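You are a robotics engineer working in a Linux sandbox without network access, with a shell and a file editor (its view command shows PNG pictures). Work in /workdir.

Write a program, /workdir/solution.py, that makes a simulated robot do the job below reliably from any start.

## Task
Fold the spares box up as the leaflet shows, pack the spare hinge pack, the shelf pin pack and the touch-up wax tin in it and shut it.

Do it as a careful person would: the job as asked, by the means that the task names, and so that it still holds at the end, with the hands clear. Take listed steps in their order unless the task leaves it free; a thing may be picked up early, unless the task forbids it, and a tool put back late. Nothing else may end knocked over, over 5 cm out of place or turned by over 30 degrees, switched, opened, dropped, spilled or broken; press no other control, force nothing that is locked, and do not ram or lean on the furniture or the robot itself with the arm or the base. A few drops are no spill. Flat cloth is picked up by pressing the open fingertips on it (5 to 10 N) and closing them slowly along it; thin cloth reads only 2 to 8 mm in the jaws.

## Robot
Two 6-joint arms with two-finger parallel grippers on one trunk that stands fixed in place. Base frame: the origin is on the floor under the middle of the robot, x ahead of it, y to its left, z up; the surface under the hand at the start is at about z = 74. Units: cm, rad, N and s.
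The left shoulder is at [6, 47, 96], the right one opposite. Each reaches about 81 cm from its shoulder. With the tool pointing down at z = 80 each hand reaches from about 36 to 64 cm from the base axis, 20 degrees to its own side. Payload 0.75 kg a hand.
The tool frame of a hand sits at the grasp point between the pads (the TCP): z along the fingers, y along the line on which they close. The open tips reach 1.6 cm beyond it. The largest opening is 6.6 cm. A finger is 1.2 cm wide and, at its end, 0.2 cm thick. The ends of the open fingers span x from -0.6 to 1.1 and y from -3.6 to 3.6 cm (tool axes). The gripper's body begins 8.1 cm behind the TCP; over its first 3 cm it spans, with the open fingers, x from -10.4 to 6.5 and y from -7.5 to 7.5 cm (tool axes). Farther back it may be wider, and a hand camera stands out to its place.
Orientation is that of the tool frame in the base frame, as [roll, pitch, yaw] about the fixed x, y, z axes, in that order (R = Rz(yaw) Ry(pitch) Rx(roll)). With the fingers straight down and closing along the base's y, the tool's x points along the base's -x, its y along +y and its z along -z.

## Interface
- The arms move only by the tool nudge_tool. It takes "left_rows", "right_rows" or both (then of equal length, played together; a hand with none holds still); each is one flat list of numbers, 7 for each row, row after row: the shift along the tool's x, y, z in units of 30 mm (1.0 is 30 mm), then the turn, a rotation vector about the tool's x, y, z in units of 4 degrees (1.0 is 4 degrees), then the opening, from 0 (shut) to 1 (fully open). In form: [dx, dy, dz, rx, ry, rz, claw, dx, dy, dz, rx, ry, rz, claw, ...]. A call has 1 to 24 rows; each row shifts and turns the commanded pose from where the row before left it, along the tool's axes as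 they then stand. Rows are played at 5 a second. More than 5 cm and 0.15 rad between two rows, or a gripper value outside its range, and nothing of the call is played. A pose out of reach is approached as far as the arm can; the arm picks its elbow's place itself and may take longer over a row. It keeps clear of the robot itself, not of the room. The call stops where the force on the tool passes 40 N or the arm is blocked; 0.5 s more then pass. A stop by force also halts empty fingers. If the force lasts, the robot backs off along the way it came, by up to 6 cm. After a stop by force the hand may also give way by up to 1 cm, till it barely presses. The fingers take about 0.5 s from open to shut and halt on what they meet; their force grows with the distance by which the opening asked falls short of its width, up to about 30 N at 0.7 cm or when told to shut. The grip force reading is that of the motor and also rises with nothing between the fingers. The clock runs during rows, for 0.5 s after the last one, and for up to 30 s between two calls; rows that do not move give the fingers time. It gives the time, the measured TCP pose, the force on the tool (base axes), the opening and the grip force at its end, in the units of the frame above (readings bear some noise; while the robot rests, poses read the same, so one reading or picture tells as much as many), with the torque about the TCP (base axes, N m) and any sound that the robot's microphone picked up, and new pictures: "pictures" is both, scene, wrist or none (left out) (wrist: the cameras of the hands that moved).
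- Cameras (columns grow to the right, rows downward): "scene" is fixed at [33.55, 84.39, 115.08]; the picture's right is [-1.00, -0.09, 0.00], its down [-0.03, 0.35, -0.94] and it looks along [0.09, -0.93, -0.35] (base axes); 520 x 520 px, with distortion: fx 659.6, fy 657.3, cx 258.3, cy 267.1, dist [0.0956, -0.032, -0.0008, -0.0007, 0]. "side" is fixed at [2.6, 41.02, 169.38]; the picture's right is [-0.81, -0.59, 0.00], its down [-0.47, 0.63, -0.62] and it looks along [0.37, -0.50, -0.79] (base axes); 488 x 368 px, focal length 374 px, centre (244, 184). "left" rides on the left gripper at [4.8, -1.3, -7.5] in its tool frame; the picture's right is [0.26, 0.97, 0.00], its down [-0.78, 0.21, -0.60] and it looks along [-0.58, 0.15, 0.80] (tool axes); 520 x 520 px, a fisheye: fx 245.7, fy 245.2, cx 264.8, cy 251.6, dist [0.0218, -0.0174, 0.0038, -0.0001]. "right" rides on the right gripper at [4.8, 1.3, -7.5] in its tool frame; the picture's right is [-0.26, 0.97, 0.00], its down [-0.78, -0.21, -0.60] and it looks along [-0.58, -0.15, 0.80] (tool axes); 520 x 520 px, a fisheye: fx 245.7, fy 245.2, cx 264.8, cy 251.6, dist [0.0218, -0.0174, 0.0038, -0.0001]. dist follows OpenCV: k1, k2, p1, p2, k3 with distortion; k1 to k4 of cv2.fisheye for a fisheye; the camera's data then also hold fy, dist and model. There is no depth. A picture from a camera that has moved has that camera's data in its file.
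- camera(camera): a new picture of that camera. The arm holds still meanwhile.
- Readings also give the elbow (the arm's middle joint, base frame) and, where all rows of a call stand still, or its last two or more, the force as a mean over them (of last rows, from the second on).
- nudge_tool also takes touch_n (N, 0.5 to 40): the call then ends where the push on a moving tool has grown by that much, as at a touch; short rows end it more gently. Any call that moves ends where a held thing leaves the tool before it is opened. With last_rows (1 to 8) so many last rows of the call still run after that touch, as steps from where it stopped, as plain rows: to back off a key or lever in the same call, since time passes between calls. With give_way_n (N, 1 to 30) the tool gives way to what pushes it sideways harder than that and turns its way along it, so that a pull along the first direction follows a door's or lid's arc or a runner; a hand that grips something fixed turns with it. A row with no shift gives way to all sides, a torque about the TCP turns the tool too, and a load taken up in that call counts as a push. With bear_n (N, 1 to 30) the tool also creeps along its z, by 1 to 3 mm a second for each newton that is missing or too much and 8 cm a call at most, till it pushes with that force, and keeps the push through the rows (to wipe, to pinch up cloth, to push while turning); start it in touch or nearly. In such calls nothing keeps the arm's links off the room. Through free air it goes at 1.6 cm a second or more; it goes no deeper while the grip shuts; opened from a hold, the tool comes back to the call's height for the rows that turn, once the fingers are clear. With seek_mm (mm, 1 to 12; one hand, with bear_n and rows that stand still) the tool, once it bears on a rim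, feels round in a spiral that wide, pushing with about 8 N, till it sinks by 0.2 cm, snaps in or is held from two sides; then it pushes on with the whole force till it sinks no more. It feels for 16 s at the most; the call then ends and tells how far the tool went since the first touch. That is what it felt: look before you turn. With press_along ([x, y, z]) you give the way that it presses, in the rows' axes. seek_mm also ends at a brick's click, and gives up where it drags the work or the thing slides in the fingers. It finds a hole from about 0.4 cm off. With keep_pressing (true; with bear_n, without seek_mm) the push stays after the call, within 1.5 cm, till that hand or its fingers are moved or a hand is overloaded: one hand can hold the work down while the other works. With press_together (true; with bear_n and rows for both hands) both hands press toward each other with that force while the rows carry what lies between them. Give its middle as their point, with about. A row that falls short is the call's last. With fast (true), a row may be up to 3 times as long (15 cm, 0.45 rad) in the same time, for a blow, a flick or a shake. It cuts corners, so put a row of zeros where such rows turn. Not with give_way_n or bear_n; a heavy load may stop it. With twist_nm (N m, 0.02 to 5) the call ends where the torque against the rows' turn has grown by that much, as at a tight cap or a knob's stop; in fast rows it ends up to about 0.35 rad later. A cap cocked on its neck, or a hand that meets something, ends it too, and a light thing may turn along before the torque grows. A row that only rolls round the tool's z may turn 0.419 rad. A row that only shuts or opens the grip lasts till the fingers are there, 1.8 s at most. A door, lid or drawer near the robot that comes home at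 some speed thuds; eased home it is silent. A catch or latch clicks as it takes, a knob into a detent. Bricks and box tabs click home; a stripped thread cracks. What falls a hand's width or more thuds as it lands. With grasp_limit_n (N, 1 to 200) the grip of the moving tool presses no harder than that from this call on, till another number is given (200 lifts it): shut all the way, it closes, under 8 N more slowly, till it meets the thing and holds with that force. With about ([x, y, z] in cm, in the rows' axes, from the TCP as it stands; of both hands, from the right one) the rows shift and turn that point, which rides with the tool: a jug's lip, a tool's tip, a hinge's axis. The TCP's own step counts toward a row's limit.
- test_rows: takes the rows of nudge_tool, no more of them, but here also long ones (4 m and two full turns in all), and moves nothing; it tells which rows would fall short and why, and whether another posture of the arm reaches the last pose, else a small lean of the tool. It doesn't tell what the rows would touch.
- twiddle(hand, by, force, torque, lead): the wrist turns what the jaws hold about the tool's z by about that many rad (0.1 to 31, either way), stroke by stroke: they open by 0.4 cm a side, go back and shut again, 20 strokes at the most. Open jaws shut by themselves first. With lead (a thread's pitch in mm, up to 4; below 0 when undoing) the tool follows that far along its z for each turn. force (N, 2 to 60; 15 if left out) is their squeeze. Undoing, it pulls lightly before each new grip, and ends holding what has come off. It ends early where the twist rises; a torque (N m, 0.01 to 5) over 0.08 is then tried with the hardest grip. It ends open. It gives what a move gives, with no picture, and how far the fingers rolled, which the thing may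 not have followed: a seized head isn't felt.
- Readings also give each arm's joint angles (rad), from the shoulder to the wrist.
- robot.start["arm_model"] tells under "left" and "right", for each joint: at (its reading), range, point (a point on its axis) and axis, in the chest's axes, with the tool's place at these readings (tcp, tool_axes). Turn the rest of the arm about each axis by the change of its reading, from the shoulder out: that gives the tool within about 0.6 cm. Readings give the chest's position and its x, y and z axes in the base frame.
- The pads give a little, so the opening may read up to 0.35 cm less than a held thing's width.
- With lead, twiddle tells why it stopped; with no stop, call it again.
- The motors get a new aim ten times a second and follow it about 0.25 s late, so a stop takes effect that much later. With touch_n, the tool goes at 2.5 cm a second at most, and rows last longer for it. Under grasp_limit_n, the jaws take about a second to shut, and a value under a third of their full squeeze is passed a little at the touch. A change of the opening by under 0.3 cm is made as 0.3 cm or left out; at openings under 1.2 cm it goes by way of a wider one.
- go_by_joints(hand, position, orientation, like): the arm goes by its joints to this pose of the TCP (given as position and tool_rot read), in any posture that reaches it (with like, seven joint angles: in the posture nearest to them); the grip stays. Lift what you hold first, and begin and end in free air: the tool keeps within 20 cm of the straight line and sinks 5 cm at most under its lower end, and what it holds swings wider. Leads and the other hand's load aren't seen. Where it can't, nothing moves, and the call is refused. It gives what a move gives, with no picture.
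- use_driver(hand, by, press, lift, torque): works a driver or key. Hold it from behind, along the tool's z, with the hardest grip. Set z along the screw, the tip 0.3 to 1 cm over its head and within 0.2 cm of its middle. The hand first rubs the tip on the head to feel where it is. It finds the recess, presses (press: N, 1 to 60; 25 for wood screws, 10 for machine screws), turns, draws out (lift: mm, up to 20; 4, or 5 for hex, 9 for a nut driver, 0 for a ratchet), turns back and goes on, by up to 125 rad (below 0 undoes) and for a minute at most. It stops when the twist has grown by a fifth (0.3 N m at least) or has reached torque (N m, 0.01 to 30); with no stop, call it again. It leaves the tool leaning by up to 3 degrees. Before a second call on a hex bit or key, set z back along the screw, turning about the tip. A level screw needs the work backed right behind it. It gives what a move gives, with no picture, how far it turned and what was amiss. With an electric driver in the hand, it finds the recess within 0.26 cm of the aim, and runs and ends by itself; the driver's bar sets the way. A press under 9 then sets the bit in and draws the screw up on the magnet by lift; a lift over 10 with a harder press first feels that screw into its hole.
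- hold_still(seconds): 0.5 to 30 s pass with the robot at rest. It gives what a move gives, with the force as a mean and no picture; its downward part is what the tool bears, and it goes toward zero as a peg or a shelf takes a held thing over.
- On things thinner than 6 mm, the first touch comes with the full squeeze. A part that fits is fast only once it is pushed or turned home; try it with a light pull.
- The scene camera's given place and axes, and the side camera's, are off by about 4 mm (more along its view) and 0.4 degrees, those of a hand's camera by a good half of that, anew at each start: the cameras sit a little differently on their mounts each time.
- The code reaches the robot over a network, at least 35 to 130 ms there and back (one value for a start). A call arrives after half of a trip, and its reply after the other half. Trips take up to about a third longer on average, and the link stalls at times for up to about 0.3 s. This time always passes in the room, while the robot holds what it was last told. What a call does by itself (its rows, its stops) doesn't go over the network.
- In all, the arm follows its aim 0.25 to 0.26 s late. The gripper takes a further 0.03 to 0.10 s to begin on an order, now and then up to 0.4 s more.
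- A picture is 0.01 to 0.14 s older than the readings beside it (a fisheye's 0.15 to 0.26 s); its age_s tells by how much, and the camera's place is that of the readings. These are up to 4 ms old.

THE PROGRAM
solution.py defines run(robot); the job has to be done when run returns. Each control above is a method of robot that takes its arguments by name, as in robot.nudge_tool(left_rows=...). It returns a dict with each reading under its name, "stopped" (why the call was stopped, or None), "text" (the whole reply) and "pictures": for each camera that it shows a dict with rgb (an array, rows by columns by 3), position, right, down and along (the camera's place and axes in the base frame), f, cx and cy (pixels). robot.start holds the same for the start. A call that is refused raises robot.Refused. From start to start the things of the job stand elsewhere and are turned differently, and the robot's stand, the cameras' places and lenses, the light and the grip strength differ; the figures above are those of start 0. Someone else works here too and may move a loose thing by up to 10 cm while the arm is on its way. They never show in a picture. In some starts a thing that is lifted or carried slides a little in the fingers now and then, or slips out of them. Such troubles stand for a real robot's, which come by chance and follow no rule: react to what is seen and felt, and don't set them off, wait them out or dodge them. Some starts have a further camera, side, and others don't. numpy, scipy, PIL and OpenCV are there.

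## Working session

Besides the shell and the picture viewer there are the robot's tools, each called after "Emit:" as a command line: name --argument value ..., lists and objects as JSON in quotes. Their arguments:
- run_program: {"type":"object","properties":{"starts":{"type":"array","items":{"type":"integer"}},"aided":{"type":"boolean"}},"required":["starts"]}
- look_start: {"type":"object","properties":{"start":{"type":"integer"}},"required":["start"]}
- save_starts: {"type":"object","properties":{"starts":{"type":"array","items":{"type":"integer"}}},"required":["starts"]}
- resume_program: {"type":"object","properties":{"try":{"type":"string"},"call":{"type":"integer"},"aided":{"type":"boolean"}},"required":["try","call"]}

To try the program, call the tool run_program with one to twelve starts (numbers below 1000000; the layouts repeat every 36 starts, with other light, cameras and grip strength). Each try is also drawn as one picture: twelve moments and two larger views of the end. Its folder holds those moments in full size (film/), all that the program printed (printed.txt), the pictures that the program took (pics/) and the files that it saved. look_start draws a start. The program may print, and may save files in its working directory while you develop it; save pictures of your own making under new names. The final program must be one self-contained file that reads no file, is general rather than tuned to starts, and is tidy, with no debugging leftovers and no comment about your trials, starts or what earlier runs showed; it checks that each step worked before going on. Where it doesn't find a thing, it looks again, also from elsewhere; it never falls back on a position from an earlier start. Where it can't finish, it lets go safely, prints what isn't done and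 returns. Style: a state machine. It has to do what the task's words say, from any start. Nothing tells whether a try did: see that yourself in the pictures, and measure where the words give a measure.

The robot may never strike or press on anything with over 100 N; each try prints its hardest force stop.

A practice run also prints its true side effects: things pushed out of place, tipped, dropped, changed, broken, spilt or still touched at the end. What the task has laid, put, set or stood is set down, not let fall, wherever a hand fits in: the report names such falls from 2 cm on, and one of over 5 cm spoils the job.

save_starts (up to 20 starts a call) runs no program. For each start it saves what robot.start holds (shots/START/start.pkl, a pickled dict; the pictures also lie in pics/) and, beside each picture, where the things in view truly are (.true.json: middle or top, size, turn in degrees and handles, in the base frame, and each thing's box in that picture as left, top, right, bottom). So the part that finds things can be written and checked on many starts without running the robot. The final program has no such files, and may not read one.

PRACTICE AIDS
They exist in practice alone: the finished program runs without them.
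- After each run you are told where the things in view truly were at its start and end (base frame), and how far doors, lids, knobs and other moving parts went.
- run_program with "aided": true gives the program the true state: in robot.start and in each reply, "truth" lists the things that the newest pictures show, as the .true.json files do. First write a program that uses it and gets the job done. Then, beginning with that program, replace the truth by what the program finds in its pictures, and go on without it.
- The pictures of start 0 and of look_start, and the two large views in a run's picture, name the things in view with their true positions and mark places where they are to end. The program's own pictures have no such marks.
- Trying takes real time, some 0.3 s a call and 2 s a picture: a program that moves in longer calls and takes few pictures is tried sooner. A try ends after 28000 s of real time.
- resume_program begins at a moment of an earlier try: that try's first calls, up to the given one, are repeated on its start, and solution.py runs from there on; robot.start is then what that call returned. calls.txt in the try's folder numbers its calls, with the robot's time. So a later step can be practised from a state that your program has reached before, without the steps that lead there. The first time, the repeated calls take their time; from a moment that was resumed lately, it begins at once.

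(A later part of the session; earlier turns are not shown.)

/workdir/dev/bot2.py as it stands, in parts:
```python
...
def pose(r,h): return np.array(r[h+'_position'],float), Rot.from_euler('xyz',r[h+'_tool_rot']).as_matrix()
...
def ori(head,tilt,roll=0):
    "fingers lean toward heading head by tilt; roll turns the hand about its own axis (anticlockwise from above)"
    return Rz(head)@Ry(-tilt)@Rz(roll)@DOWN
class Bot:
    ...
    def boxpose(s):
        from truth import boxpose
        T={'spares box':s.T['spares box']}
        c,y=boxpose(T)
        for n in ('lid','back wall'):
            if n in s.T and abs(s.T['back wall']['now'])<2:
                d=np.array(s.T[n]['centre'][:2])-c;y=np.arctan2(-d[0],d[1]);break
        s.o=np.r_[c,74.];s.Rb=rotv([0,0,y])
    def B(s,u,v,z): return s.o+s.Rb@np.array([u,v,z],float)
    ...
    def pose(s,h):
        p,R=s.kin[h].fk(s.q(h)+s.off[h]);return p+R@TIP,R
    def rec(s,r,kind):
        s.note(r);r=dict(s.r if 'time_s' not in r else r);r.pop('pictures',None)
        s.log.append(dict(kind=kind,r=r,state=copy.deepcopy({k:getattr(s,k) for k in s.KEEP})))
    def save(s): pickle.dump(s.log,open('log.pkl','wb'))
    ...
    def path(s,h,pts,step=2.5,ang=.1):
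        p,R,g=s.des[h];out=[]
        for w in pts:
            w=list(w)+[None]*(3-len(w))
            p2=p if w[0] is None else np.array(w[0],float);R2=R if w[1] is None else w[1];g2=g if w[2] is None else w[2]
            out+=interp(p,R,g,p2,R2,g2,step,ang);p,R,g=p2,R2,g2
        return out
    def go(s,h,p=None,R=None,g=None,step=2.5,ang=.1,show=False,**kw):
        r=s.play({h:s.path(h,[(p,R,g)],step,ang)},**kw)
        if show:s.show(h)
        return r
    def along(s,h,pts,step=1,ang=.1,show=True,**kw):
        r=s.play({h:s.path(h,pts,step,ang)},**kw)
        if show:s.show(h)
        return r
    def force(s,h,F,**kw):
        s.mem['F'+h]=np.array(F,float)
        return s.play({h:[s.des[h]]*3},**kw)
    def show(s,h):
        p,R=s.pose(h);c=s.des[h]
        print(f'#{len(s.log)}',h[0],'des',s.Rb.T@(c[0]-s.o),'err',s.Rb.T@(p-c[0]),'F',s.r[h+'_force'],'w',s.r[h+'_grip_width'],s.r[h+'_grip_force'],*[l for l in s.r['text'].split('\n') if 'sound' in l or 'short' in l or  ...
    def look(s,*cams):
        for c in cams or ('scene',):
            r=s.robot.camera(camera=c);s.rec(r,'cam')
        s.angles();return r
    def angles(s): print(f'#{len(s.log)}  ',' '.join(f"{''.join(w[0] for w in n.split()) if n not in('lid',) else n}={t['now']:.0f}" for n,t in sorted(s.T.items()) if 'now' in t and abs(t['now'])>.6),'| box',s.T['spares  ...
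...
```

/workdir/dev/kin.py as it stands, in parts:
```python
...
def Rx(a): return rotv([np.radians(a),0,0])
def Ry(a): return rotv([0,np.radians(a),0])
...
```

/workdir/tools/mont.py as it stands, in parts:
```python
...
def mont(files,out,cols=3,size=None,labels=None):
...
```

```bash
cd /workdir && cat dev/kin.py && cat dev/vis0.py && cat tools/cam.py tools/mont.py tools/truth.py; ls runs runs/009*; cat runs/009*/printed.txt | tail -50
```

```text
import numpy as np
from scipy.spatial.transform import Rotation as Rot
def rotv(v): return Rot.from_rotvec(v).as_matrix()
def logR(R): return Rot.from_matrix(R).as_rotvec()
def Rx(a): return rotv([np.radians(a),0,0])
def Ry(a): return rotv([0,np.radians(a),0])
def Rz(a): return rotv([0,0,np.radians(a)])
DOWN=np.diag([-1.,1,-1])
J=[0,1,3,4,5,6]
class Kin:
    def __init__(s,m,chest=(0,0,96)):
        s.at=np.array(m['at'])[J];s.pt=np.array(m['point'])[J]+chest;s.ax=np.array(m['axis'])[J];s.ax/=np.linalg.norm(s.ax,axis=1)[:,None]
        s.rng=np.array(m['range'])[J];s.p0=np.array(m['tcp'])+chest;s.R0=Rot.from_matrix(np.array(m['tool_axes']).T).as_matrix()
    def fk(s,q,jac=False):
        R=np.eye(3);t=np.zeros(3);P=[];A=[]
        for i in range(6):
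            P.append(R@s.pt[i]+t);A.append(R@s.ax[i])
            Q=rotv(s.ax[i]*(q[i]-s.at[i]));t=t+R@(s.pt[i]-Q@s.pt[i]);R=R@Q
        p=R@s.p0+t;R=R@s.R0
        if jac:
            A=np.array(A);P=np.array(P)
            return p,R,np.r_[np.cross(A,p-P).T,A.T],P
        return p,R
    def ik(s,p,R,q):
        q=np.array(q,float)
        for it in range(60):
            a,A,Jm,_=s.fk(q,True)
            e=np.r_[p-a,20*logR(R@A.T)];Jm[3:]*=20
            if np.linalg.norm(e)<1e-3:break
            d=np.linalg.solve(Jm.T@Jm+.5*np.eye(6),Jm.T@e)
            q=np.clip(q+d/max(1,abs(d).max()/.3),s.rng[:,0],s.rng[:,1])
        return q,np.linalg.norm(e)
import numpy as np, cv2
from kin import *
import sys; sys.path.insert(0,'/workdir/tools')
from cam import project,load
from scipy.ndimage import map_coordinates
HALF=[(0,-19.6),(3.55,-19.6),(3.75,-19.9),(6.9,-19.9),(7.1,-19.6),(9.2,-19.6),(9.25,-14.0),(9.65,-14.0),(9.65,-8.4),(9.95,-8.4),(9.95,-14.3),(13.85,-14.3),(14.8,-12.3),(14.8,-8.32),(14.98,-8.32),
(14.98,8.32),(14.8,8.32),(14.8,12.3),(13.85,14.3),(9.95,14.3),(9.95,8.4),(9.65,8.4),(9.65,14),(9.2,14.0),(9.2,14.6),(10,14.75),(11,15.4),(12,16.5),(13,18.2),(13.7,19.7),(13.7,27.75),(9.2,29.7),(9.2,30.3),(8.65,30.3),(7.5,34.7),(0,34.7)]
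SLOT=[(3.5,-8.23),(3.5,-7.78),(7.15,-7.78),(7.15,-8.23),(3.5,-8.23)]
def samples(step=.5):
    P=[];N=[]
    for poly in(HALF,SLOT):
        for a,b in zip(poly[:-1],poly[1:]):
            a=np.array(a,float);b=np.array(b,float);L=np.linalg.norm(b-a)
            if L<.39:continue
            n=max(1,int(L/step));d=(b-a)/L
            for i in range(n):
                p=a+(b-a)*(i+.5)/n
                for s in(1,-1): P.append([p[0]*s,p[1],0]);N.append([d[1]*s,-d[0],0])
    return np.array(P),np.array(N)
def moved(c,x):
    R=rotv(x[3:6]);d=dict(c);d['position']=c['position']+x[:3]
    for k in('right','down','along'):d[k]=R@c[k]
    return d
def fit(c,o,Rb,x=None,ranges=(30,30,20,20,12,8,5,3,3)):
    P,N=samples();P=P@Rb.T+o;N=N@Rb.T
    rgb=c['rgb'].astype(np.float32);I=cv2.GaussianBlur(np.log(rgb[...,2]+8),(0,0),.8)
    mx=cv2.GaussianBlur(rgb.max(2),(0,0),1)
    dark=cv2.dilate(cv2.morphologyEx((mx<55).astype(np.uint8),cv2.MORPH_OPEN,np.ones((7,7))),np.ones((7,7)))
    x=np.zeros(6) if x is None else x.copy()
    for rg in ranges:
        d=moved(c,x);q=project(d,P);T=np.cross(N,Rb[:,2]);t=project(d,P+.05*T)-q;n=np.c_[t[:,1],-t[:,0]];n/=np.linalg.norm(n,axis=1)[:,None]
        n*=np.sign(((project(d,P+.05*N)-q)*n).sum(1))[:,None]
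        s=np.arange(-rg-1,rg+1.01,.5);Q=q[:,None]+s[None,:,None]*n[:,None]
        v=map_coordinates(I,[Q[...,1],Q[...,0]],order=1,mode='nearest');v=np.exp(v);g=(v[:,:-4]-v[:,4:])/v[:,:-4]
        bad=map_coordinates(dark,[Q[...,1],Q[...,0]],order=0,cval=1)[:,2:-2]>0
        g=(v[:,:-4]-v[:,4:])/np.maximum(v[:,:-4].max(1)[:,None],60);g[bad]=0;ss=s[2:-2]
        k=(g*np.exp(-(ss/rg)**2*.7)).argmax(1);i=np.arange(len(k));k=np.clip(k,1,len(ss)-2)
        a,b,e=g[i,k-1],g[i,k],g[i,k+1];off=ss[k]+.5*np.clip(.5*(a-e)/np.minimum(a-2*b+e,-1e-6),-1,1)
        ok=(b>.12)&~bad[:,len(ss)//2]
        Jm=np.stack([((project(moved(c,x+np.eye(6)[j]*1e-4),P)-q)*n).sum(1)/1e-4 for j in range(6)],1)
        W0=np.diag(1/np.array([1,1,1,.06,.06,.06])**2);dx=np.zeros(6)
        for it in range(8):
            r=off-Jm@dx;sg=max(.6,rg/(3+it));w=ok/(1+(r/sg)**2)**2/sg**2*.2
            dx=np.linalg.solve(Jm.T@(w[:,None]*Jm)+W0,Jm.T@(w*off)-W0@x)
        x+=dx
    return x,int((ok&(abs(r)<1)).sum()),int((~bad[:,len(ss)//2]).sum())
import numpy as np, json, cv2
from PIL import Image
def load(f):
    c=json.load(open(f[:-4]+'.json'))
    for k in ('position','right','down','along'): c[k]=np.array(c[k],float)
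    c['rgb']=np.array(Image.open(f).convert('RGB'))
    return c
def project(c,P):
    P=np.asarray(P,float)-c['position']
    x,y,z=P@c['right'],P@c['down'],P@c['along']
    fy=c.get('fy',c['f'])
    if c.get('model')=='fisheye':
        r=np.hypot(x,y)+1e-12;t=np.arctan2(r,z);k=c['dist'];t2=t*t
        td=t*(1+t2*(k[0]+t2*(k[1]+t2*(k[2]+t2*k[3]))))
        a,b=x/r*td,y/r*td
    else:
        z=np.maximum(z,1e-3);a,b=x/z,y/z
        if 'dist' in c:
            k1,k2,p1,p2,k3=c['dist'];r2=a*a+b*b;s=1+r2*(k1+r2*(k2+r2*k3))
            a,b=a*s+2*p1*a*b+p2*(r2+2*a*a),b*s+p1*(r2+2*b*b)+2*p2*a*b
    return np.stack([c['f']*a+c['cx'],fy*b+c['cy']],-1)
def plane(c,o,u,v,w,h,s):
    a,b=np.meshgrid((np.arange(int(w*s))+.5)/s,(np.arange(int(h*s))+.5)/s)
    P=np.array(o)+a[...,None]*np.array(u)+b[...,None]*np.array(v)
    q=project(c,P).astype(np.float32)
    return cv2.remap(c['rgb'],q[...,0],q[...,1],cv2.INTER_CUBIC)
import sys
from PIL import Image, ImageDraw
def mont(files,out,cols=3,size=None,labels=None):
    ims=[Image.open(f).convert('RGB') if isinstance(f,str) else f for f in files]
    if size: ims=[i.resize((size,int(size*i.height/i.width)),Image.LANCZOS) for i in ims]
    w=max(i.width for i in ims);h=max(i.height for i in ims)
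    rows=(len(ims)+cols-1)//cols
    M=Image.new('RGB',(w*cols,h*rows))
    for k,i in enumerate(ims):
        i=i.copy()
        l=labels[k] if labels else (files[k] if isinstance(files[k],str) else '')
        ImageDraw.Draw(i).text((2,2),l[-45:],fill=(255,255,0))
        M.paste(i,((k%cols)*w,(k//cols)*h))
    M.save(out)
if __name__=='__main__':
    mont(sys.argv[4:],sys.argv[1],int(sys.argv[2]),int(sys.argv[3]) or None)
import json,glob,pickle,numpy as np
def truth(s):
    T={}
    for f in sorted(glob.glob(f'/workdir/shots/{s}/pics/*.true.json')):
        for t in json.load(open(f))['things']: T[t['name']]=t
    return T
def start(s): return pickle.load(open(f'/workdir/shots/{s}/start.pkl','rb'))
def boxpose(T):
    c=np.array(T['spares box']['centre'][:2]); y=np.radians(T['spares box']['yaw'])
    for n in ('spares box lid flap','spares box lid'):
        if n in T:
            d=np.array(T[n]['centre'][:2])-c; y=np.arctan2(-d[0],d[1]); break
    return c,y
runs:
003_start1
004_start25
005_start25
005_start32
005_start35
006_start25
007_start25
008_start25
009_start32

runs/009_start32:
calls.txt
film
film.png
log.pkl
pics
printed.txt
solution.py
right [  2.65  -6.85  20.57  29.68 -53.39  66.36] 0.07992096723934916 3
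left [ 11.22 -15.23  19.61  -6.81 -33.43  35.53] 0.05447310273482186 3
#13 l des [-2.   6.   0.6] err [ 0.13 -0.45  0.39] F [-0.6, 2.0, 11.8] w 5.39 0.0
#14    | box [34.9, -5.9, 74.1] -2.0 0
#16 r des [12.53 -4.    0.56] err [ 0.03 -0.04 -0.06] F [1.4, 0.6, 4.1] w 6.6 0.0
#18 r des [11.63 -4.    0.56] err [ 0.45 -0.27 -0.12] F [16.3, 11.0, -2.8] w 6.6 0.1
#19 r des [11.63 -4.    0.56] err [ 0.12 -0.31 -0.04] F [3.0, 1.0, -4.4] w 6.6 0.0
#20    | box [34.9, -5.9, 74.1] -2.0 0
#21 r des [11.62 -4.    1.42] err [-0.03 -0.48 -0.59] F [14.7, 7.8, -8.4] w 6.6 0.1
#22   rs=4 | box [34.8, -6.0, 74.1] -3.0 0
#23 r des [11.23 -4.    2.75] err [-0.52  0.02 -0.52] F [14.0, 10.9, -6.8] w 6.6 0.0
#24    | box [34.7, -6.0, 74.1] -3.0 0
#25 r des [10.2  -4.    4.28] err [-0.57  0.02 -0.52] F [14.5, 10.4, -6.6] w 6.6 0.0
#26    | box [34.7, -6.0, 74.1] -3.0 0
#28    | box [34.7, -6.0, 74.1] -3.0 0
```

```bash
cd /workdir && ls runs/009*/pics && python3 tools/mont.py v/m.png 3 520 $(ls runs/009*/pics/*right.png | tail -6)
```

```text
000_left.json
000_left.png
000_right.json
000_right.png
000_scene.json
000_scene.png
000_side.json
000_side.png
003_right.json
003_right.png
005_right.json
005_right.png
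006_right.json
006_right.png
009_left.json
009_left.png
011_left.json
011_left.png
012_left.json
012_left.png
019_left.json
019_left.png
027_right.json
027_right.png
029_right.json
029_right.png
032_right.json
032_right.png
034_right.json
034_right.png
036_right.json
036_right.png
```

View /workdir/v/m.png

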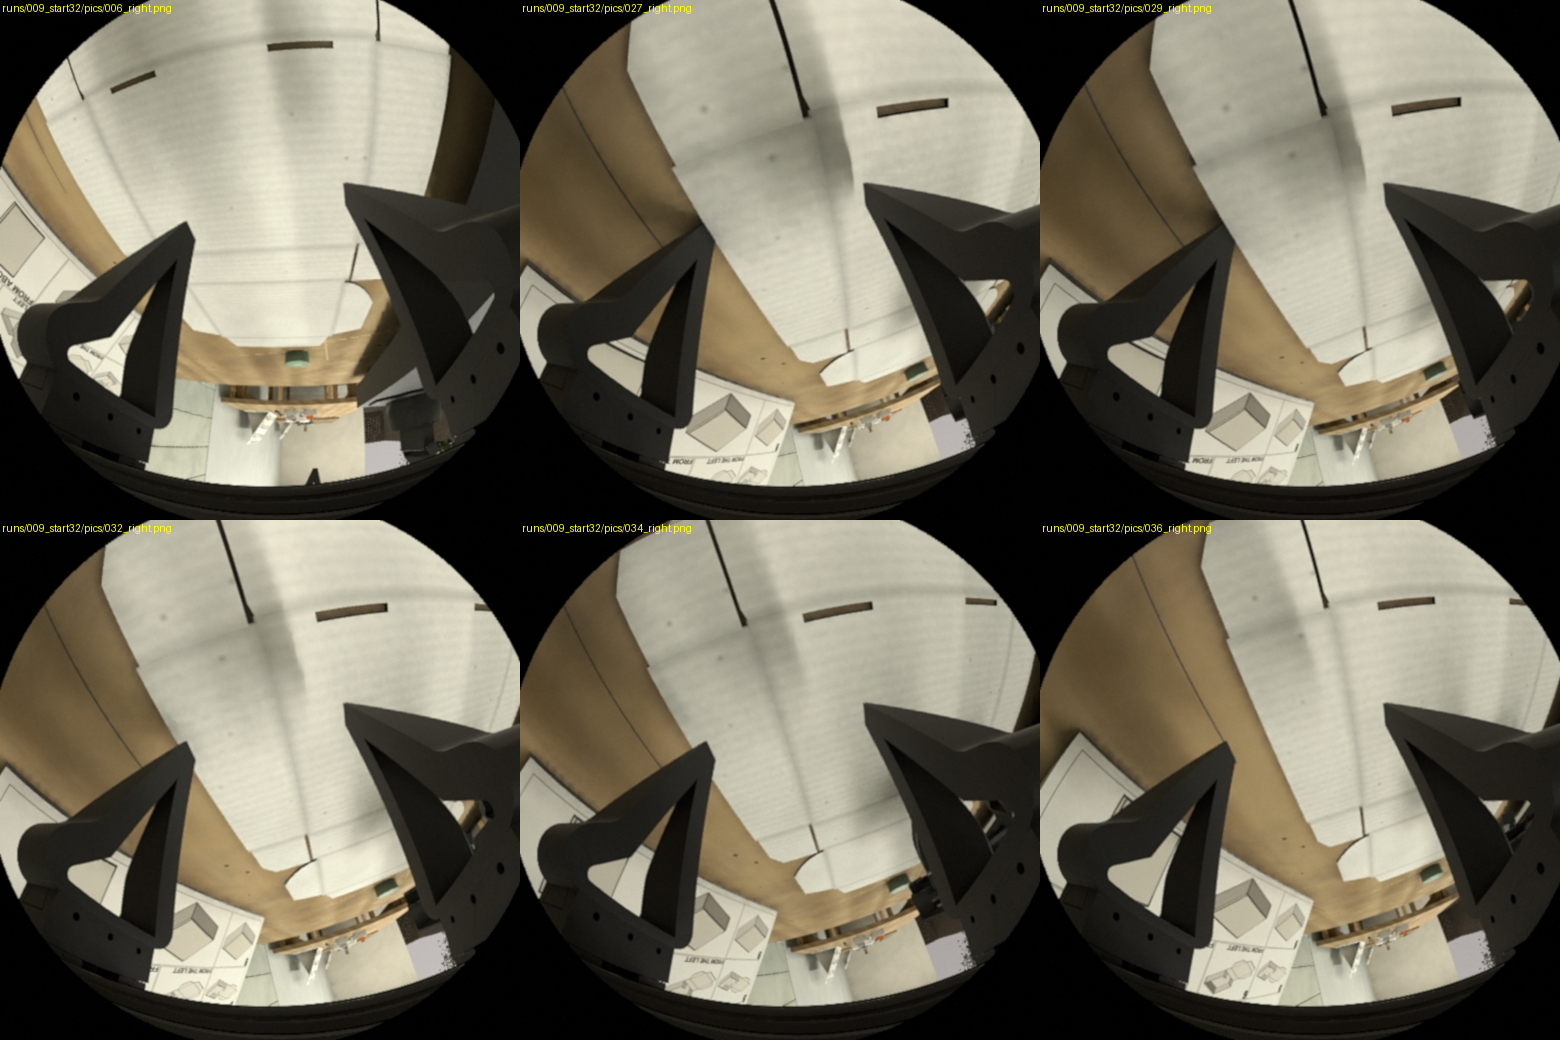

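View /workdir/runs/009_start32/film.png

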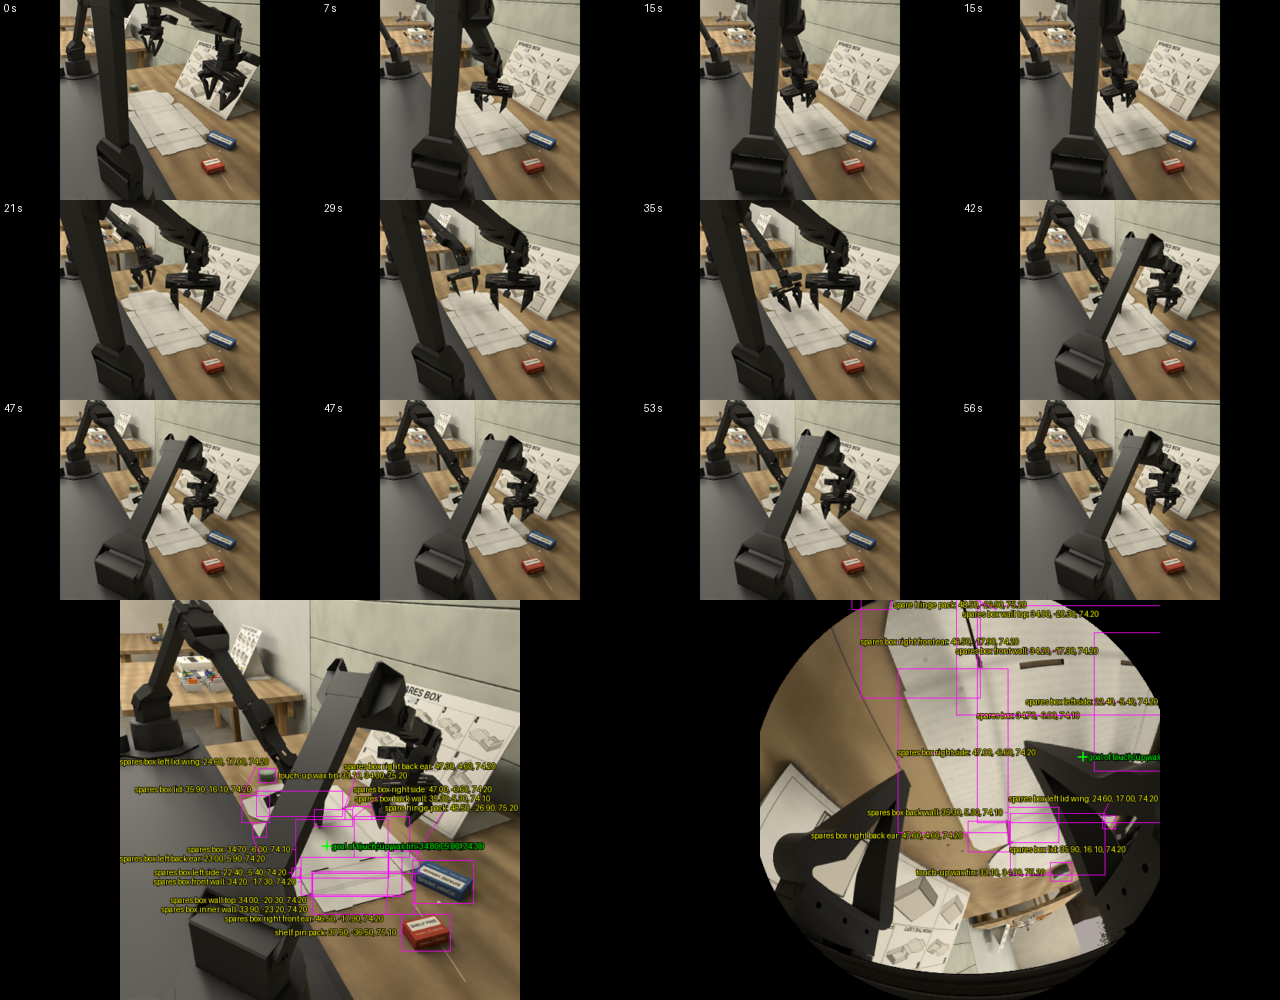

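```bash
cd /workdir && cat runs/009*/calls.txt | cut -c1-100 | sed -n 10,22p; cat > solution.py <<'E'
import sys; sys.path.insert(0,'/workdir/dev')
from bot2 import *
def run(robot):
    b=Bot(robot,'009_start32')
    try: job(b)
    finally: b.save()
def job(b):
    for lean,press,push in ((4,5,6),(8,18,6),(25,18,6),(45,18,6)):
        b.look('left');b.boxpose()
        R=b.Rb@Ry(lean)@ori(90,0,0)     # tool y = -u
        V=-3
        f=lambda u,v,z:b.B(u,v,z)+3.3*R[:,1]
        b.go('right',f(16.5,V,4),R,g=1)
        b.go('right',f(15.8,V,.15),step=.5);b.force('right',[0,0,-3])
        b.go('right',f(14.9,V,.15),step=.2);b.force('right',[-push,0,-2]);b.force('right',[-push,0,-press]);b.look('right')
        def tip(): p,Rr=b.pose('right');return b.Rb.T@(p-3.3*Rr[:,1]-b.o)
        print('==',lean,press,push,tip())
        b.mem['Fright']=np.array([-push,0,0.])
        def arc(a,r=5.3,o=.0): a=np.radians(a);return f(9.65+r*np.cos(a)+o*np.sin(a),V,.14+r*np.sin(a)-o*np.cos(a))
        for a in (3,6,9,12,16,20,25,30):
            b.along('right',[(arc(a),)],step=.2,show=False);a0=b.T['right side']['now']
            b.rec(b.robot.camera(camera='right'),'cam');t=tip();print(a,a0,b.T['right side']['now'],t[[0,2]],end='|')
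            if a>10 and b.T['right side']['now']<1:break
        b.mem['Fright']=np.zeros(3)
        b.go('right',f(16.5,V,4));b.look('right')
        if b.T['right side']['now']>3:break
E
```

```text
10 31.7 s nudge_tool
11 35.1 s nudge_tool
12 37.3 s nudge_tool
13 38.7 s nudge_tool
14 38.9 s camera
15 41.9 s nudge_tool
16 44.3 s nudge_tool
17 45.7 s nudge_tool
18 47.4 s nudge_tool
19 48.8 s nudge_tool
20 48.9 s camera
21 50.5 s nudge_tool
22 50.5 s camera
```

Emit:
resume_program --try "009_start32" --call 13 --aided true

```text
start 32: the program crashed; ended at 74 s after 39 calls; force stops 0; side effects: spares box is still touched; picture: runs/010_start32/film.png
truly, at the start (base frame, cm): spares box middle [34.8, -5.7, 74.1], turned -2.0 degrees; spare hinge pack middle [48.5, -26.9, 75.2], turned 116.0 degrees; spares box inside top [34.8, -5.6, 74.3], turned -2.0 degrees; shelf pin pack middle [37.5, -36.5, 75.1], turned -5.0 degrees; touch-up wax tin middle [33.1, 34.0, 75.2], turned -14.0 degrees; spares box inner wall middle [34.1, -23.0, 74.1], turned to -0.0 degrees (shut 90.0, open 0.0); spares box wall top middle [34.2, -20.0, 74.1], turned to -0.0 degrees (shut 90.0, open 0.0); spares box front wall middle [34.3, -17.1, 74.1], turned to -0.0 degrees (shut 90.0, open 0.0); spares box right front ear middle [46.6, -17.5, 74.1], turned to -0.0 degrees (shut 90.0, open 0.0); spares box back wall middle [35.3, 5.6, 74.1], turned to -0.0 degrees (shut 90.0, open 0.0); spares box lid middle [35.7, 16.4, 74.1], turned to 0.0 degrees (shut 90.0, open 0.0); spares box left back ear middle [23.0, 6.0, 74.1], turned to 0.0 degrees (shut 90.0, open 0.0); spares box right back ear middle [47.6, 5.0, 74.1], turned to 0.0 degrees (shut 90.0,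 open 0.0); spares box left lid wing middle [24.5, 17.2, 74.1], turned to 0.0 degrees (shut 90.0, open 0.0); spares box left front ear middle [22.0, -16.5, 74.1], turned to -0.0 degrees (shut 90.0, open 0.0); spares box right lid wing middle [47.0, 16.2, 74.1], turned to 0.0 degrees (shut 90.0, open 0.0)
truly, at the end (base frame, cm): spares box middle [34.5, -6.1, 74.1], turned -4.0 degrees; spare hinge pack middle [48.5, -26.9, 75.2], turned 116.0 degrees; spares box inside top [34.5, -6.0, 74.3], turned -4.0 degrees; shelf pin pack middle [37.5, -36.5, 75.1], turned -5.0 degrees; touch-up wax tin middle [33.1, 34.0, 75.2], turned -14.0 degrees; spares box back wall middle [35.3, 5.2, 74.1], turned to 0.1 degrees (shut 90.0, open 0.0); spares box right side middle [46.8, -7.0, 74.2], turned to 0.4 degrees (shut 90.0, open 0.0); spares box right front ear middle [46.0, -18.2, 74.2], turned to -0.0 degrees (shut 90.0, open 0.0); spares box left back ear middle [23.0, 6.0, 74.2], turned to 0.1 degrees (shut 90.0, open 0.0); spares box left side middle [22.2, -5.3, 74.2], turned to 0.1 degrees (shut 90.0, open 0.0); spares box right back ear middle [47.6, 4.2, 74.2], turned to 0.0 degrees (shut 90.0, open 0.0); spares box lid middle [36.1, 15.9, 74.2], turned to -0.0 degrees (shut 90.0, open 0.0); spares box front wall middle [33.7, -17.4, 74.2], turned to -0.0 degrees (shut 90.0, open 0.0); spares box wall top middle [33.5, -20.4, 74.2], turned to -0.0 degrees (shut 90.0, open 0.0); spares box left lid wing middle [24.9, 17.1, 74.2], turned to 0.0 degrees (shut 90.0, open 0.0); spares box left front ear middle [21.4, -16.5, 74.2], turned to -0.0 degrees (shut 90.0, open 0.0)
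truly, parts that move: spares box inner wall turns from 90 (shut) to 0 (open) degrees: -0 at the start, -0 to -0 on the way, -0 at the end; spares box wall top turns from 90 (shut) to 0 (open) degrees: -0 at the start, -0 to -0 on the way, -0 at the end; spares box front wall turns from 90 (shut) to 0 (open) degrees: -0 at the start, -0 to -0 on the way, -0 at the end; spares box right front ear turns from 90 (shut) to 0 (open) degrees: -0 at the start, -0 to -0 on the way, -0 at the end; spares box back wall turns from 90 (shut) to 0 (open) degrees: -0 at the start, -0 to 0.1 on the way, 0.1 at the end; spares box lid turns from 90 (shut) to 0 (open) degrees: 0 at the start, -0.1 to 0 on the way, -0 at the end; spares box left back ear turns from 90 (shut) to 0 (open) degrees: 0 at the start, 0 to 0.1 on the way, 0.1 at the end; spares box right back ear turns from 90 (shut) to 0 (open) degrees: 0 at the start, 0 to 0 on the way, 0 at the end
resumed at 13 38.7 38.7
#14    | box [34.9, -5.9, 74.1] -2.0 0
#21    | box [34.8, -5.9, 74.1] -2.0 0
== 4 5 6 [14.98 -3.39 -0.13]
3 3.8 3.8 [15.01  0.2 ]|6 4.2 4.2 [14.97  0.23]|9 4.8 4.8 [14.86  0.34]|12 0.7 0.7 [14.    0.67]|#31   rs=1 | box [34.7, -6.0, 74.1] -3.0 0
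#32   rs=1 | box [34.7, -6.0, 74.1] -3.0 0
#39    | box [34.7, -6.0, 74.1] -3.0 0
== 8 18 6 [15.06 -3.36 -0.14]
3 4.1 4.1 [14.95  0.2 ]|6 4.9 4.9 [14.92  0.29]|9 5.3 5.3 [14.89  0.35]|12 6.5 6.5 [14.86  0.49]|16 0.4 0.4 [13.84  1.  ]|#51    | box [34.5, -6.1, 74.1] -4.0 0
#52    | box [34.5, -6.1, 74.1] -4.0 0
Traceback (most recent call last):
  File "solution.py", line 5, in run
    try: job(b)
         ~~~^^^
  File "solution.py", line 13, in job
    b.go('right',f(16.5,V,4),R,g=1)
    ~~~~^^^^^^^^^^^^^^^^^^^^^^^^^^^
  File "/workdir/dev/bot2.py", line 91, in go
    r=s.play({h:s.path(h,[(p,R,g)],step,ang)},**kw)
  File "/workdir/dev/bot2.py", line 66, in play
    C={h:s.comp(h,list(P)+[P[-1]]*(n-len(P))) for h,P in paths.items()}
         ~~~~~~^^^^^^^^^^^^^^^^^^^^^^^^^^^^^^
  File "/workdir/dev/bot2.py", line 58, in comp
    if e>.05: raise RuntimeError(f'UNREACHABLE {h} {p} {e}')
              ^^^^^^^^^^^^^^^^^^^^^^^^^^^^^^^^^^^^^^^^^^^^^^
RuntimeError: UNREACHABLE right [47.75 -9.95 79.08] 7.230274498103389
```

```bash
cd /workdir && cat > solution.py <<'E'
import sys; sys.path.insert(0,'/workdir/dev')
from bot2 import *
def run(robot):
    b=Bot(robot,'009_start32')
    try: job(b)
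    finally: b.save()
def job(b):
    b.force('left',[0,0,0]);b.go('left',b.B(-2,6,4));b.go('left',b.B(9,4,4),ori(-60,40,-25))
    b.go('left',b.B(9,4,.3),step=.5);b.force('left',[0,0,-15]);b.show('left')
    for lean,press,push in ((45,15,6),(20,15,6),(6,10,6)):
        b.look('left');b.boxpose()
        R=b.Rb@Rx(lean)@ori(0,0,0)     # tool y = +v
        U=12
        f=lambda u,v,z:b.B(u,v,z)+3.4*R[:,1]
        b.go('right',f(U,-16,4),R,g=1)
        b.go('right',f(U,-15.3,.2),step=.5);b.force('right',[0,0,-3])
        b.go('right',f(U,-14.3,.2),step=.2);b.force('right',[0,push,-2]);b.force('right',[0,push,-press]);b.look('right')
        def tip(): p,Rr=b.pose('right');return b.Rb.T@(p-3.4*Rr[:,1]-b.o)
        print('==',lean,press,push,tip())
        b.mem['Fright']=np.array([0,push,0.])
        def arc(a,r=5.98,o=.0): a=np.radians(a);return f(U,-8.32-r*np.cos(a),.14+r*np.sin(a))
        for a in (3,6,9,12,16,20,25,30,35,40,45):
            b.along('right',[(arc(a),)],step=.2,show=False);a0=b.T['right front ear']['now']
            t=tip();print(a,a0,b.T['right side']['now'],t[[1,2]],end='|')
            if a>10 and a0<1:break
        b.mem['Fright']=np.zeros(3)
        b.rec(b.robot.camera(camera='right'),'cam')
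        b.go('right',f(U,-17,4));b.look('right')
        if b.T['right front ear']['now']>3:break
E
```

```text
(no output)
```

Emit:
resume_program --try "009_start32" --call 13 --aided true

```text
start 32: the program ran to its end; ended at 107 s after 57 calls; force stops 0; side effects: spares box is still touched; picture: runs/011_start32/film.png
truly, at the start (base frame, cm): spares box middle [34.8, -5.7, 74.1], turned -2.0 degrees; spare hinge pack middle [48.5, -26.9, 75.2], turned 116.0 degrees; spares box inside top [34.8, -5.6, 74.3], turned -2.0 degrees; shelf pin pack middle [37.5, -36.5, 75.1], turned -5.0 degrees; touch-up wax tin middle [33.1, 34.0, 75.2], turned -14.0 degrees; spares box inner wall middle [34.1, -23.0, 74.1], turned to -0.0 degrees (shut 90.0, open 0.0); spares box wall top middle [34.2, -20.0, 74.1], turned to -0.0 degrees (shut 90.0, open 0.0); spares box front wall middle [34.3, -17.1, 74.1], turned to -0.0 degrees (shut 90.0, open 0.0); spares box right front ear middle [46.6, -17.5, 74.1], turned to -0.0 degrees (shut 90.0, open 0.0); spares box back wall middle [35.3, 5.6, 74.1], turned to -0.0 degrees (shut 90.0, open 0.0); spares box lid middle [35.7, 16.4, 74.1], turned to 0.0 degrees (shut 90.0, open 0.0); spares box left back ear middle [23.0, 6.0, 74.1], turned to 0.0 degrees (shut 90.0, open 0.0); spares box right back ear middle [47.6, 5.0, 74.1], turned to 0.0 degrees (shut 90.0, open 0.0); spares box left lid wing middle [24.5, 17.2, 74.1], turned to 0.0 degrees (shut 90.0, open 0.0); spares box left front ear middle [22.0, -16.5, 74.1], turned to -0.0 degrees (shut 90.0, open 0.0); spares box right lid wing middle [47.0, 16.2, 74.1], turned to 0.0 degrees (shut 90.0, open 0.0)
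truly, at the end (base frame, cm): spares box middle [35.5, -6.7, 74.1], turned -2.0 degrees; spare hinge pack middle [49.0, -28.3, 75.2], turned 116.0 degrees; spares box inside top [35.5, -6.5, 74.3], turned -2.0 degrees; shelf pin pack middle [37.5, -36.5, 75.1], turned -5.0 degrees; touch-up wax tin middle [33.1, 34.0, 75.2], turned -14.0 degrees; spares box right front ear middle [47.4, -18.4, 74.2], turned to 1.2 degrees (shut 90.0, open 0.0); spares box right side middle [47.8, -7.1, 74.2], turned to 0.1 degrees (shut 90.0, open 0.0); spares box right back ear middle [48.2, 4.1, 74.2], turned to 0.1 degrees (shut 90.0, open 0.0); spares box back wall middle [35.9, 4.6, 74.1], turned to 0.1 degrees (shut 90.0, open 0.0); spares box wall top middle [35.0, -21.0, 74.2], turned to 0.0 degrees (shut 90.0, open 0.0); spares box front wall middle [35.1, -18.0, 74.2], turned to 0.1 degrees (shut 90.0, open 0.0); spares box inner wall middle [34.8, -23.9, 74.2], turned to -0.0 degrees (shut 90.0, open 0.0); spares box right lid wing middle [47.6, 15.4, 74.2], turned to 0.0 degrees (shut 90.0, open 0.0); spares box lid middle [36.3, 15.4, 74.2], turned to -0.1 degrees (shut 90.0, open 0.0); spares box left side middle [23.2, -6.2, 74.2], turned to 0.0 degrees (shut 90.0, open 0.0); spares box left back ear middle [23.6, 5.0, 74.2], turned to 0.1 degrees (shut 90.0, open 0.0)
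truly, parts that move: spares box inner wall turns from 90 (shut) to 0 (open) degrees: -0 at the start, -0 to -0 on the way, -0 at the end; spares box wall top turns from 90 (shut) to 0 (open) degrees: -0 at the start, -0 to -0 on the way, 0 at the end; spares box front wall turns from 90 (shut) to 0 (open) degrees: -0 at the start, -0 to 0.2 on the way, 0.1 at the end; spares box right front ear turns from 90 (shut) to 0 (open) degrees: -0 at the start, -0.1 to 1.2 on the way, 1.2 at the end; spares box back wall turns from 90 (shut) to 0 (open) degrees: -0 at the start, -0 to 0.1 on the way, 0.1 at the end; spares box lid turns from 90 (shut) to 0 (open) degrees: 0 at the start, -0.1 to 0 on the way, -0.1 at the end; spares box left back ear turns from 90 (shut) to 0 (open) degrees: 0 at the start, 0 to 0.1 on the way, 0.1 at the end; spares box right back ear turns from 90 (shut) to 0 (open) degrees: 0 at the start, 0 to 0.1 on the way, 0.1 at the end
resumed at 13 38.7 38.7
#18 l des [9.  4.  0.3] err [ 0.92 -0.52  1.46] F [0.4, 2.1, 18.6] w 5.28 0.0
#19    | box [35.5, -6.7, 74.1] -2.0 0
#26    | box [35.5, -6.7, 74.1] -2.0 0
== 45 15 6 [ 13.14 -14.22   1.88]
3 -0.0 0.1 [-14.06   2.06]|6 -0.0 0.1 [-14.1    2.01]|9 -0.0 0.1 [-14.08   2.03]|12 0.5 0.1 [-14.17   2.18]|#33    | box [35.5, -6.7, 74.1] -2.0 0
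#34    | box [35.5, -6.7, 74.1] -2.0 0
#41    | box [35.5, -6.7, 74.1] -2.0 0
== 20 15 6 [ 11.99 -13.89   0.14]
3 -0.0 0.1 [-13.78   0.6 ]|6 -0.0 0.1 [-13.76   0.74]|9 -0.0 0.1 [-13.74   1.04]|12 -0.0 0.1 [-13.67   1.51]|#48    | box [35.5, -6.7, 74.1] -2.0 0
#49    | box [35.5, -6.7, 74.1] -2.0 0
#56    | box [35.5, -6.7, 74.1] -2.0 0
== 6 10 6 [ 11.97 -13.99  -0.08]
3 1.2 0.1 [-13.81   0.5 ]|6 1.2 0.1 [-13.65   0.84]|9 1.2 0.1 [-13.63   1.01]|12 1.2 0.1 [-13.46   1.46]|16 1.2 0.1 [-13.44   1.9 ]|20 1.2 0.1 [-13.33   2.32]|25 1.2 0.1 [-13.14   2.7 ]|30 1.2 0.1 [-12.92   3.2 ]|35 1.2 0.1 [-12.82   3.57]|40 1.2 0.1 [-12.39   4.14]|45 1.2 0.1 [-11.97   4.5 ]|#70   rfe=1 | box [35.5, -6.7, 74.1] -2.0 0
```

```bash
cd /workdir && ls runs/011*/pics/*right.png; python3 - <<'E'
import sys;sys.path[:0]=['tools']
from mont import mont
import glob
from PIL import Image
f=sorted(glob.glob('runs/011*/pics/*right.png'))[-9:]
f=[f[i] for i in (0,3,6)]
mont([Image.open(x) for x in f]+[Image.open(x).crop((110,150,270,310)).resize((520,520),Image.LANCZOS) for x in f],'v/m.png',3,520,labels=f+f)
E
```

```text
runs/011_start32/pics/036_right.png
runs/011_start32/pics/042_right.png
runs/011_start32/pics/044_right.png
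runs/011_start32/pics/054_right.png
runs/011_start32/pics/060_right.png
runs/011_start32/pics/062_right.png
runs/011_start32/pics/072_right.png
runs/011_start32/pics/087_right.png
runs/011_start32/pics/089_right.png
```

View /workdir/v/m.png

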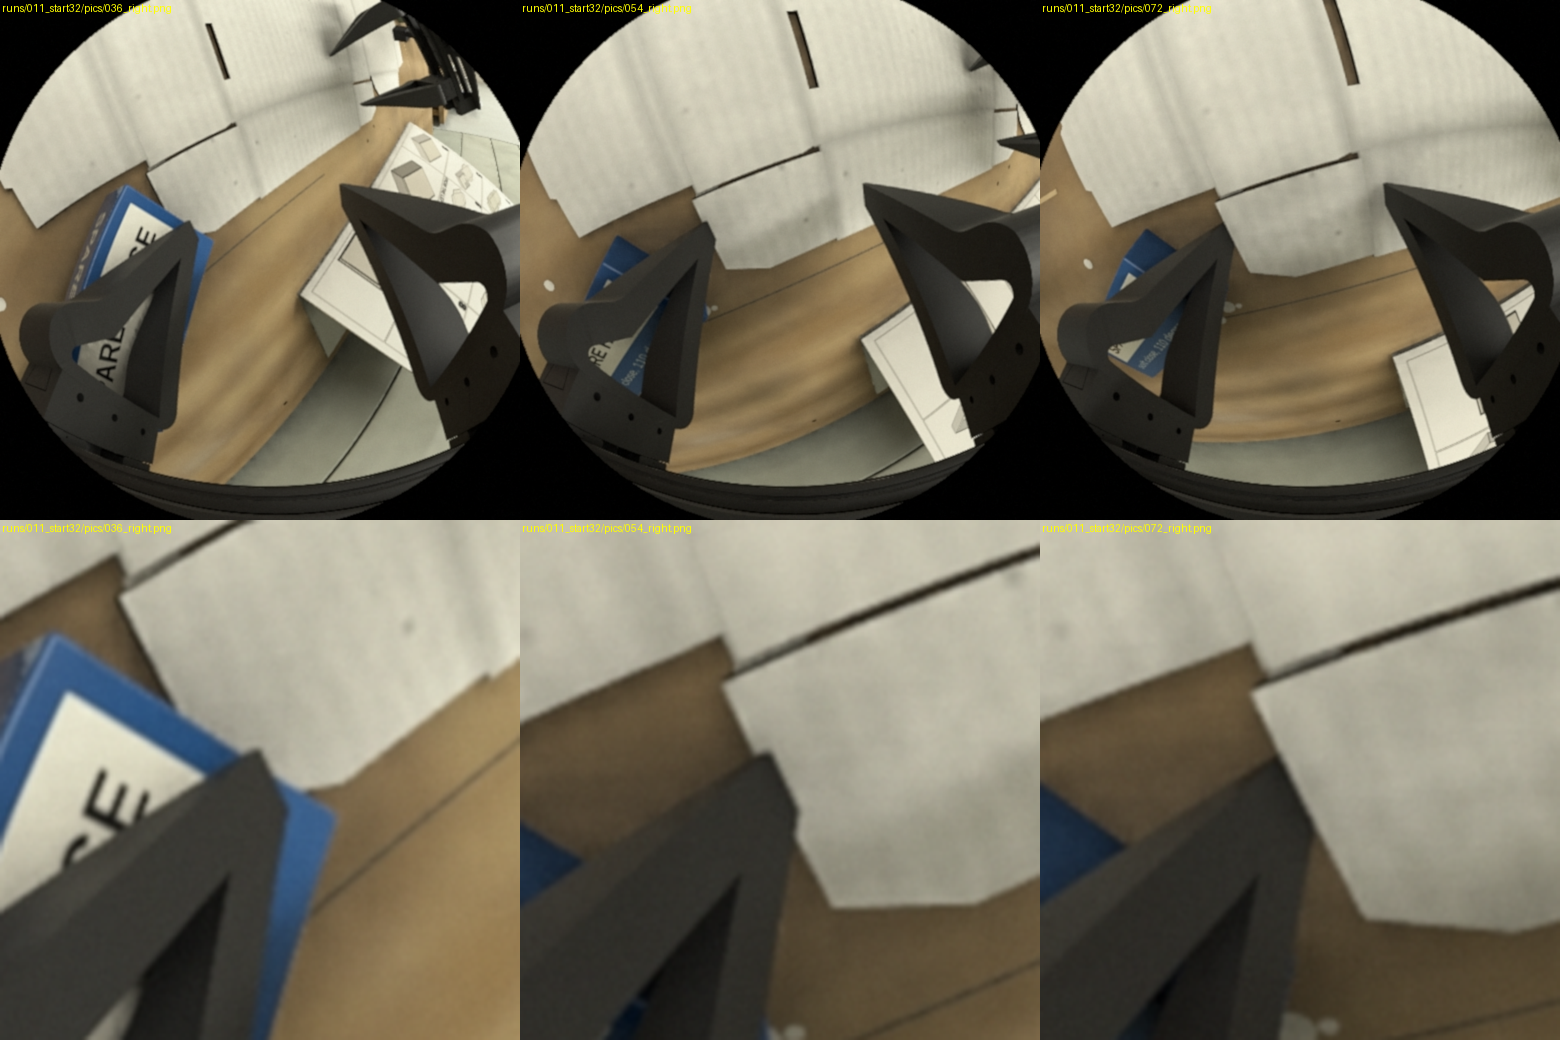

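```bash
cd /workdir && cat > solution.py <<'E'
import sys; sys.path.insert(0,'/workdir/dev')
from bot2 import *
def run(robot):
    b=Bot(robot,'009_start32')
    try: job(b)
    finally: b.save()
def job(b):
    R0=b.Rb@Ry(3)@ori(90,0,0)     # tool y = -u
    b.go('right',b.B(12.2,-2,4),R0,g=1);b.look('right')
    b.go('right',b.B(12.2,-2,.1),step=.5);b.force('right',[0,0,-20]);b.show('right')
    b.go('right',g=0,grasp_limit_n=10,rest=6);b.show('right');b.look('right')
    p0=b.pose('right')[0];w=b.r['right_grip_width'];c=b.des['right'][0]+R0[:,1]*w/2
    for a in (3,6,10,15,20,25,30,40,50):
        R=b.Rb@Ry(3-a)@ori(90,0,0)
        b.go('right',c-R[:,1]*w/2,R,ang=.03)
        print(a,b.T['right side']['now'],b.r['right_grip_width'],b.r['right_grip_force'],(b.Rb.T@(b.pose('right')[0]-b.des['right'][0]))[[0,2]],end='|')
        if a>9 and b.T['right side']['now']<2:break
    b.look('right')
    b.go('right',g=1,rest=3);b.angles();b.force('right',[0,0,0]);b.go('right',b.B(10,-2,8));b.look('right')
E
```

```text
(no output)
```

Emit:
resume_program --try "009_start32" --call 10 --aided true

```text
start 32: the program ran to its end; ended at 64 s after 20 calls; force stops 0; side effects: none; picture: runs/012_start32/film.png
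truly, at the start (base frame, cm): spares box middle [34.8, -5.7, 74.1], turned -2.0 degrees; spare hinge pack middle [48.5, -26.9, 75.2], turned 116.0 degrees; spares box inside top [34.8, -5.6, 74.3], turned -2.0 degrees; shelf pin pack middle [37.5, -36.5, 75.1], turned -5.0 degrees; touch-up wax tin middle [33.1, 34.0, 75.2], turned -14.0 degrees; spares box inner wall middle [34.1, -23.0, 74.1], turned to -0.0 degrees (shut 90.0, open 0.0); spares box wall top middle [34.2, -20.0, 74.1], turned to -0.0 degrees (shut 90.0, open 0.0); spares box front wall middle [34.3, -17.1, 74.1], turned to -0.0 degrees (shut 90.0, open 0.0); spares box right front ear middle [46.6, -17.5, 74.1], turned to -0.0 degrees (shut 90.0, open 0.0); spares box back wall middle [35.3, 5.6, 74.1], turned to -0.0 degrees (shut 90.0, open 0.0); spares box lid middle [35.7, 16.4, 74.1], turned to 0.0 degrees (shut 90.0, open 0.0); spares box left back ear middle [23.0, 6.0, 74.1], turned to 0.0 degrees (shut 90.0, open 0.0); spares box right back ear middle [47.6, 5.0, 74.1], turned to 0.0 degrees (shut 90.0, open 0.0); spares box left lid wing middle [24.5, 17.2, 74.1], turned to 0.0 degrees (shut 90.0, open 0.0); spares box left front ear middle [22.0, -16.5, 74.1], turned to -0.0 degrees (shut 90.0, open 0.0); spares box right lid wing middle [47.0, 16.2, 74.1], turned to 0.0 degrees (shut 90.0, open 0.0)
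truly, at the end (base frame, cm): spares box middle [35.0, -5.8, 74.2], turned -3.0 degrees; spare hinge pack middle [48.6, -26.9, 75.2], turned 115.0 degrees; spares box inside top [35.0, -5.7, 74.3], turned -3.0 degrees; shelf pin pack middle [37.5, -36.5, 75.1], turned -5.0 degrees; touch-up wax tin middle [33.1, 34.0, 75.2], turned -14.0 degrees; spares box right side middle [47.3, -6.6, 74.3], turned to 2.8 degrees (shut 90.0, open 0.0); spares box right front ear middle [46.6, -17.8, 74.3], turned to 0.0 degrees (shut 90.0, open 0.0); spares box front wall middle [34.3, -17.1, 74.2], turned to 0.0 degrees (shut 90.0, open 0.0); spares box right back ear middle [48.0, 4.7, 74.3], turned to 0.0 degrees (shut 90.0, open 0.0); spares box wall top middle [34.1, -20.1, 74.2], turned to -0.0 degrees (shut 90.0, open 0.0); spares box back wall middle [35.7, 5.5, 74.2], turned to -0.0 degrees (shut 90.0, open 0.0); spares box inner wall middle [34.0, -23.1, 74.2], turned to -0.0 degrees (shut 90.0, open 0.0); spares box lid flap middle [37.0, 26.6, 74.1], turned to 0.0 degrees (shut 90.0, open 0.0); spares box left side middle [22.7, -5.1, 74.2], turned to 0.0 degrees (shut 90.0, open 0.0); spares box lid middle [36.3, 16.3, 74.1], turned to 0.0 degrees (shut 90.0, open 0.0); spares box left lid wing middle [25.1, 17.3, 74.2], turned to 0.0 degrees (shut 90.0, open 0.0)
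truly, parts that move: spares box inner wall turns from 90 (shut) to 0 (open) degrees: -0 at the start, -0 to -0 on the way, -0 at the end; spares box wall top turns from 90 (shut) to 0 (open) degrees: -0 at the start, -0 to -0 on the way, -0 at the end; spares box front wall turns from 90 (shut) to 0 (open) degrees: -0 at the start, -0 to 0.1 on the way, 0 at the end; spares box right front ear turns from 90 (shut) to 0 (open) degrees: -0 at the start, -0 to -0 on the way, 0 at the end; spares box back wall turns from 90 (shut) to 0 (open) degrees: -0 at the start, -0 to 0.1 on the way, -0 at the end; spares box lid turns from 90 (shut) to 0 (open) degrees: 0 at the start, -0.1 to 0 on the way, 0 at the end; spares box left back ear turns from 90 (shut) to 0 (open) degrees: 0 at the start, 0 to 0 on the way, 0 at the end; spares box right back ear turns from 90 (shut) to 0 (open) degrees: 0 at the start, 0 to 0 on the way, 0 at the end
resumed at 10 31.7 31.7
#12    | box [34.8, -5.7, 74.1] -2.0 0
#14 r des [12.2 -2.   0.1] err [ 0.04 -0.09 -0.03] F [7.0, 7.3, 17.2] w 6.53 0.0
#15 r des [12.2 -2.   0.1] err [ 0.28 -0.17 -0.03] F [5.1, 4.8, 16.7] w 5.59 9.6
#16    | box [35.0, -5.8, 74.1] -2.0 0
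3 2.8 5.57 8.7 [ 0.19 -0.14]|6 5.6 5.5 9.9 [ 0.08 -0.1 ]|10 9.7 5.5 9.7 [-0.01 -0.16]|15 15.4 5.48 8.6 [ 0.03 -0.01]|20 3.5 3.54 0.1 [-0.31 -0.41]|25 3.4 0.55 0.0 [-0.54 -0.89]|30 2.5 0.0 7.2 [-0.52 -1.31]|40 2.7 0.0 7.3 [-0.72 -1.75]|50 2.7 0.0 7.9 [-0.82 -2.07]|#26   rs=3 | box [35.6, -6.0, 74.2] -3.0 0
#27   rs=3 | box [35.4, -6.0, 74.2] -3.0 0
#30   rs=3 | box [35.0, -5.8, 74.2] -3.0 0
```

```bash
cd /workdir && cat > solution.py <<'E'
import sys; sys.path.insert(0,'/workdir/dev')
from bot2 import *
def run(robot):
    b=Bot(robot,'012_start32')
    try: job(b)
    finally: b.save()
def job(b):
    b.force('right',[0,0,-28])
    b.go('right',g=0,grasp_limit_n=22,rest=3);b.show('right')
    p0=b.pose('right')[0];w=b.r['right_grip_width'];R0=b.des['right'][1];c=b.des['right'][0]+R0[:,1]*w/2
    for a in (10,20,25,30,35,40,50):
        R=b.Rb@Ry(3-a)@ori(90,0,0)
        b.go('right',c-R[:,1]*w/2,R,ang=.05,rest=0)
        print(a,b.T['right side']['now'],b.r['right_grip_width'],b.r['right_grip_force'],(b.Rb.T@(b.pose('right')[0]-b.des['right'][0]))[[0,2]],end='|')
        if b.r['right_grip_width']<4.5:break
    b.look('right')
    b.go('right',g=1,rest=3);b.angles();b.force('right',[0,0,0]);b.go('right',b.B(10,-2,8));b.look('right')
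E
```

```text
(no output)
```

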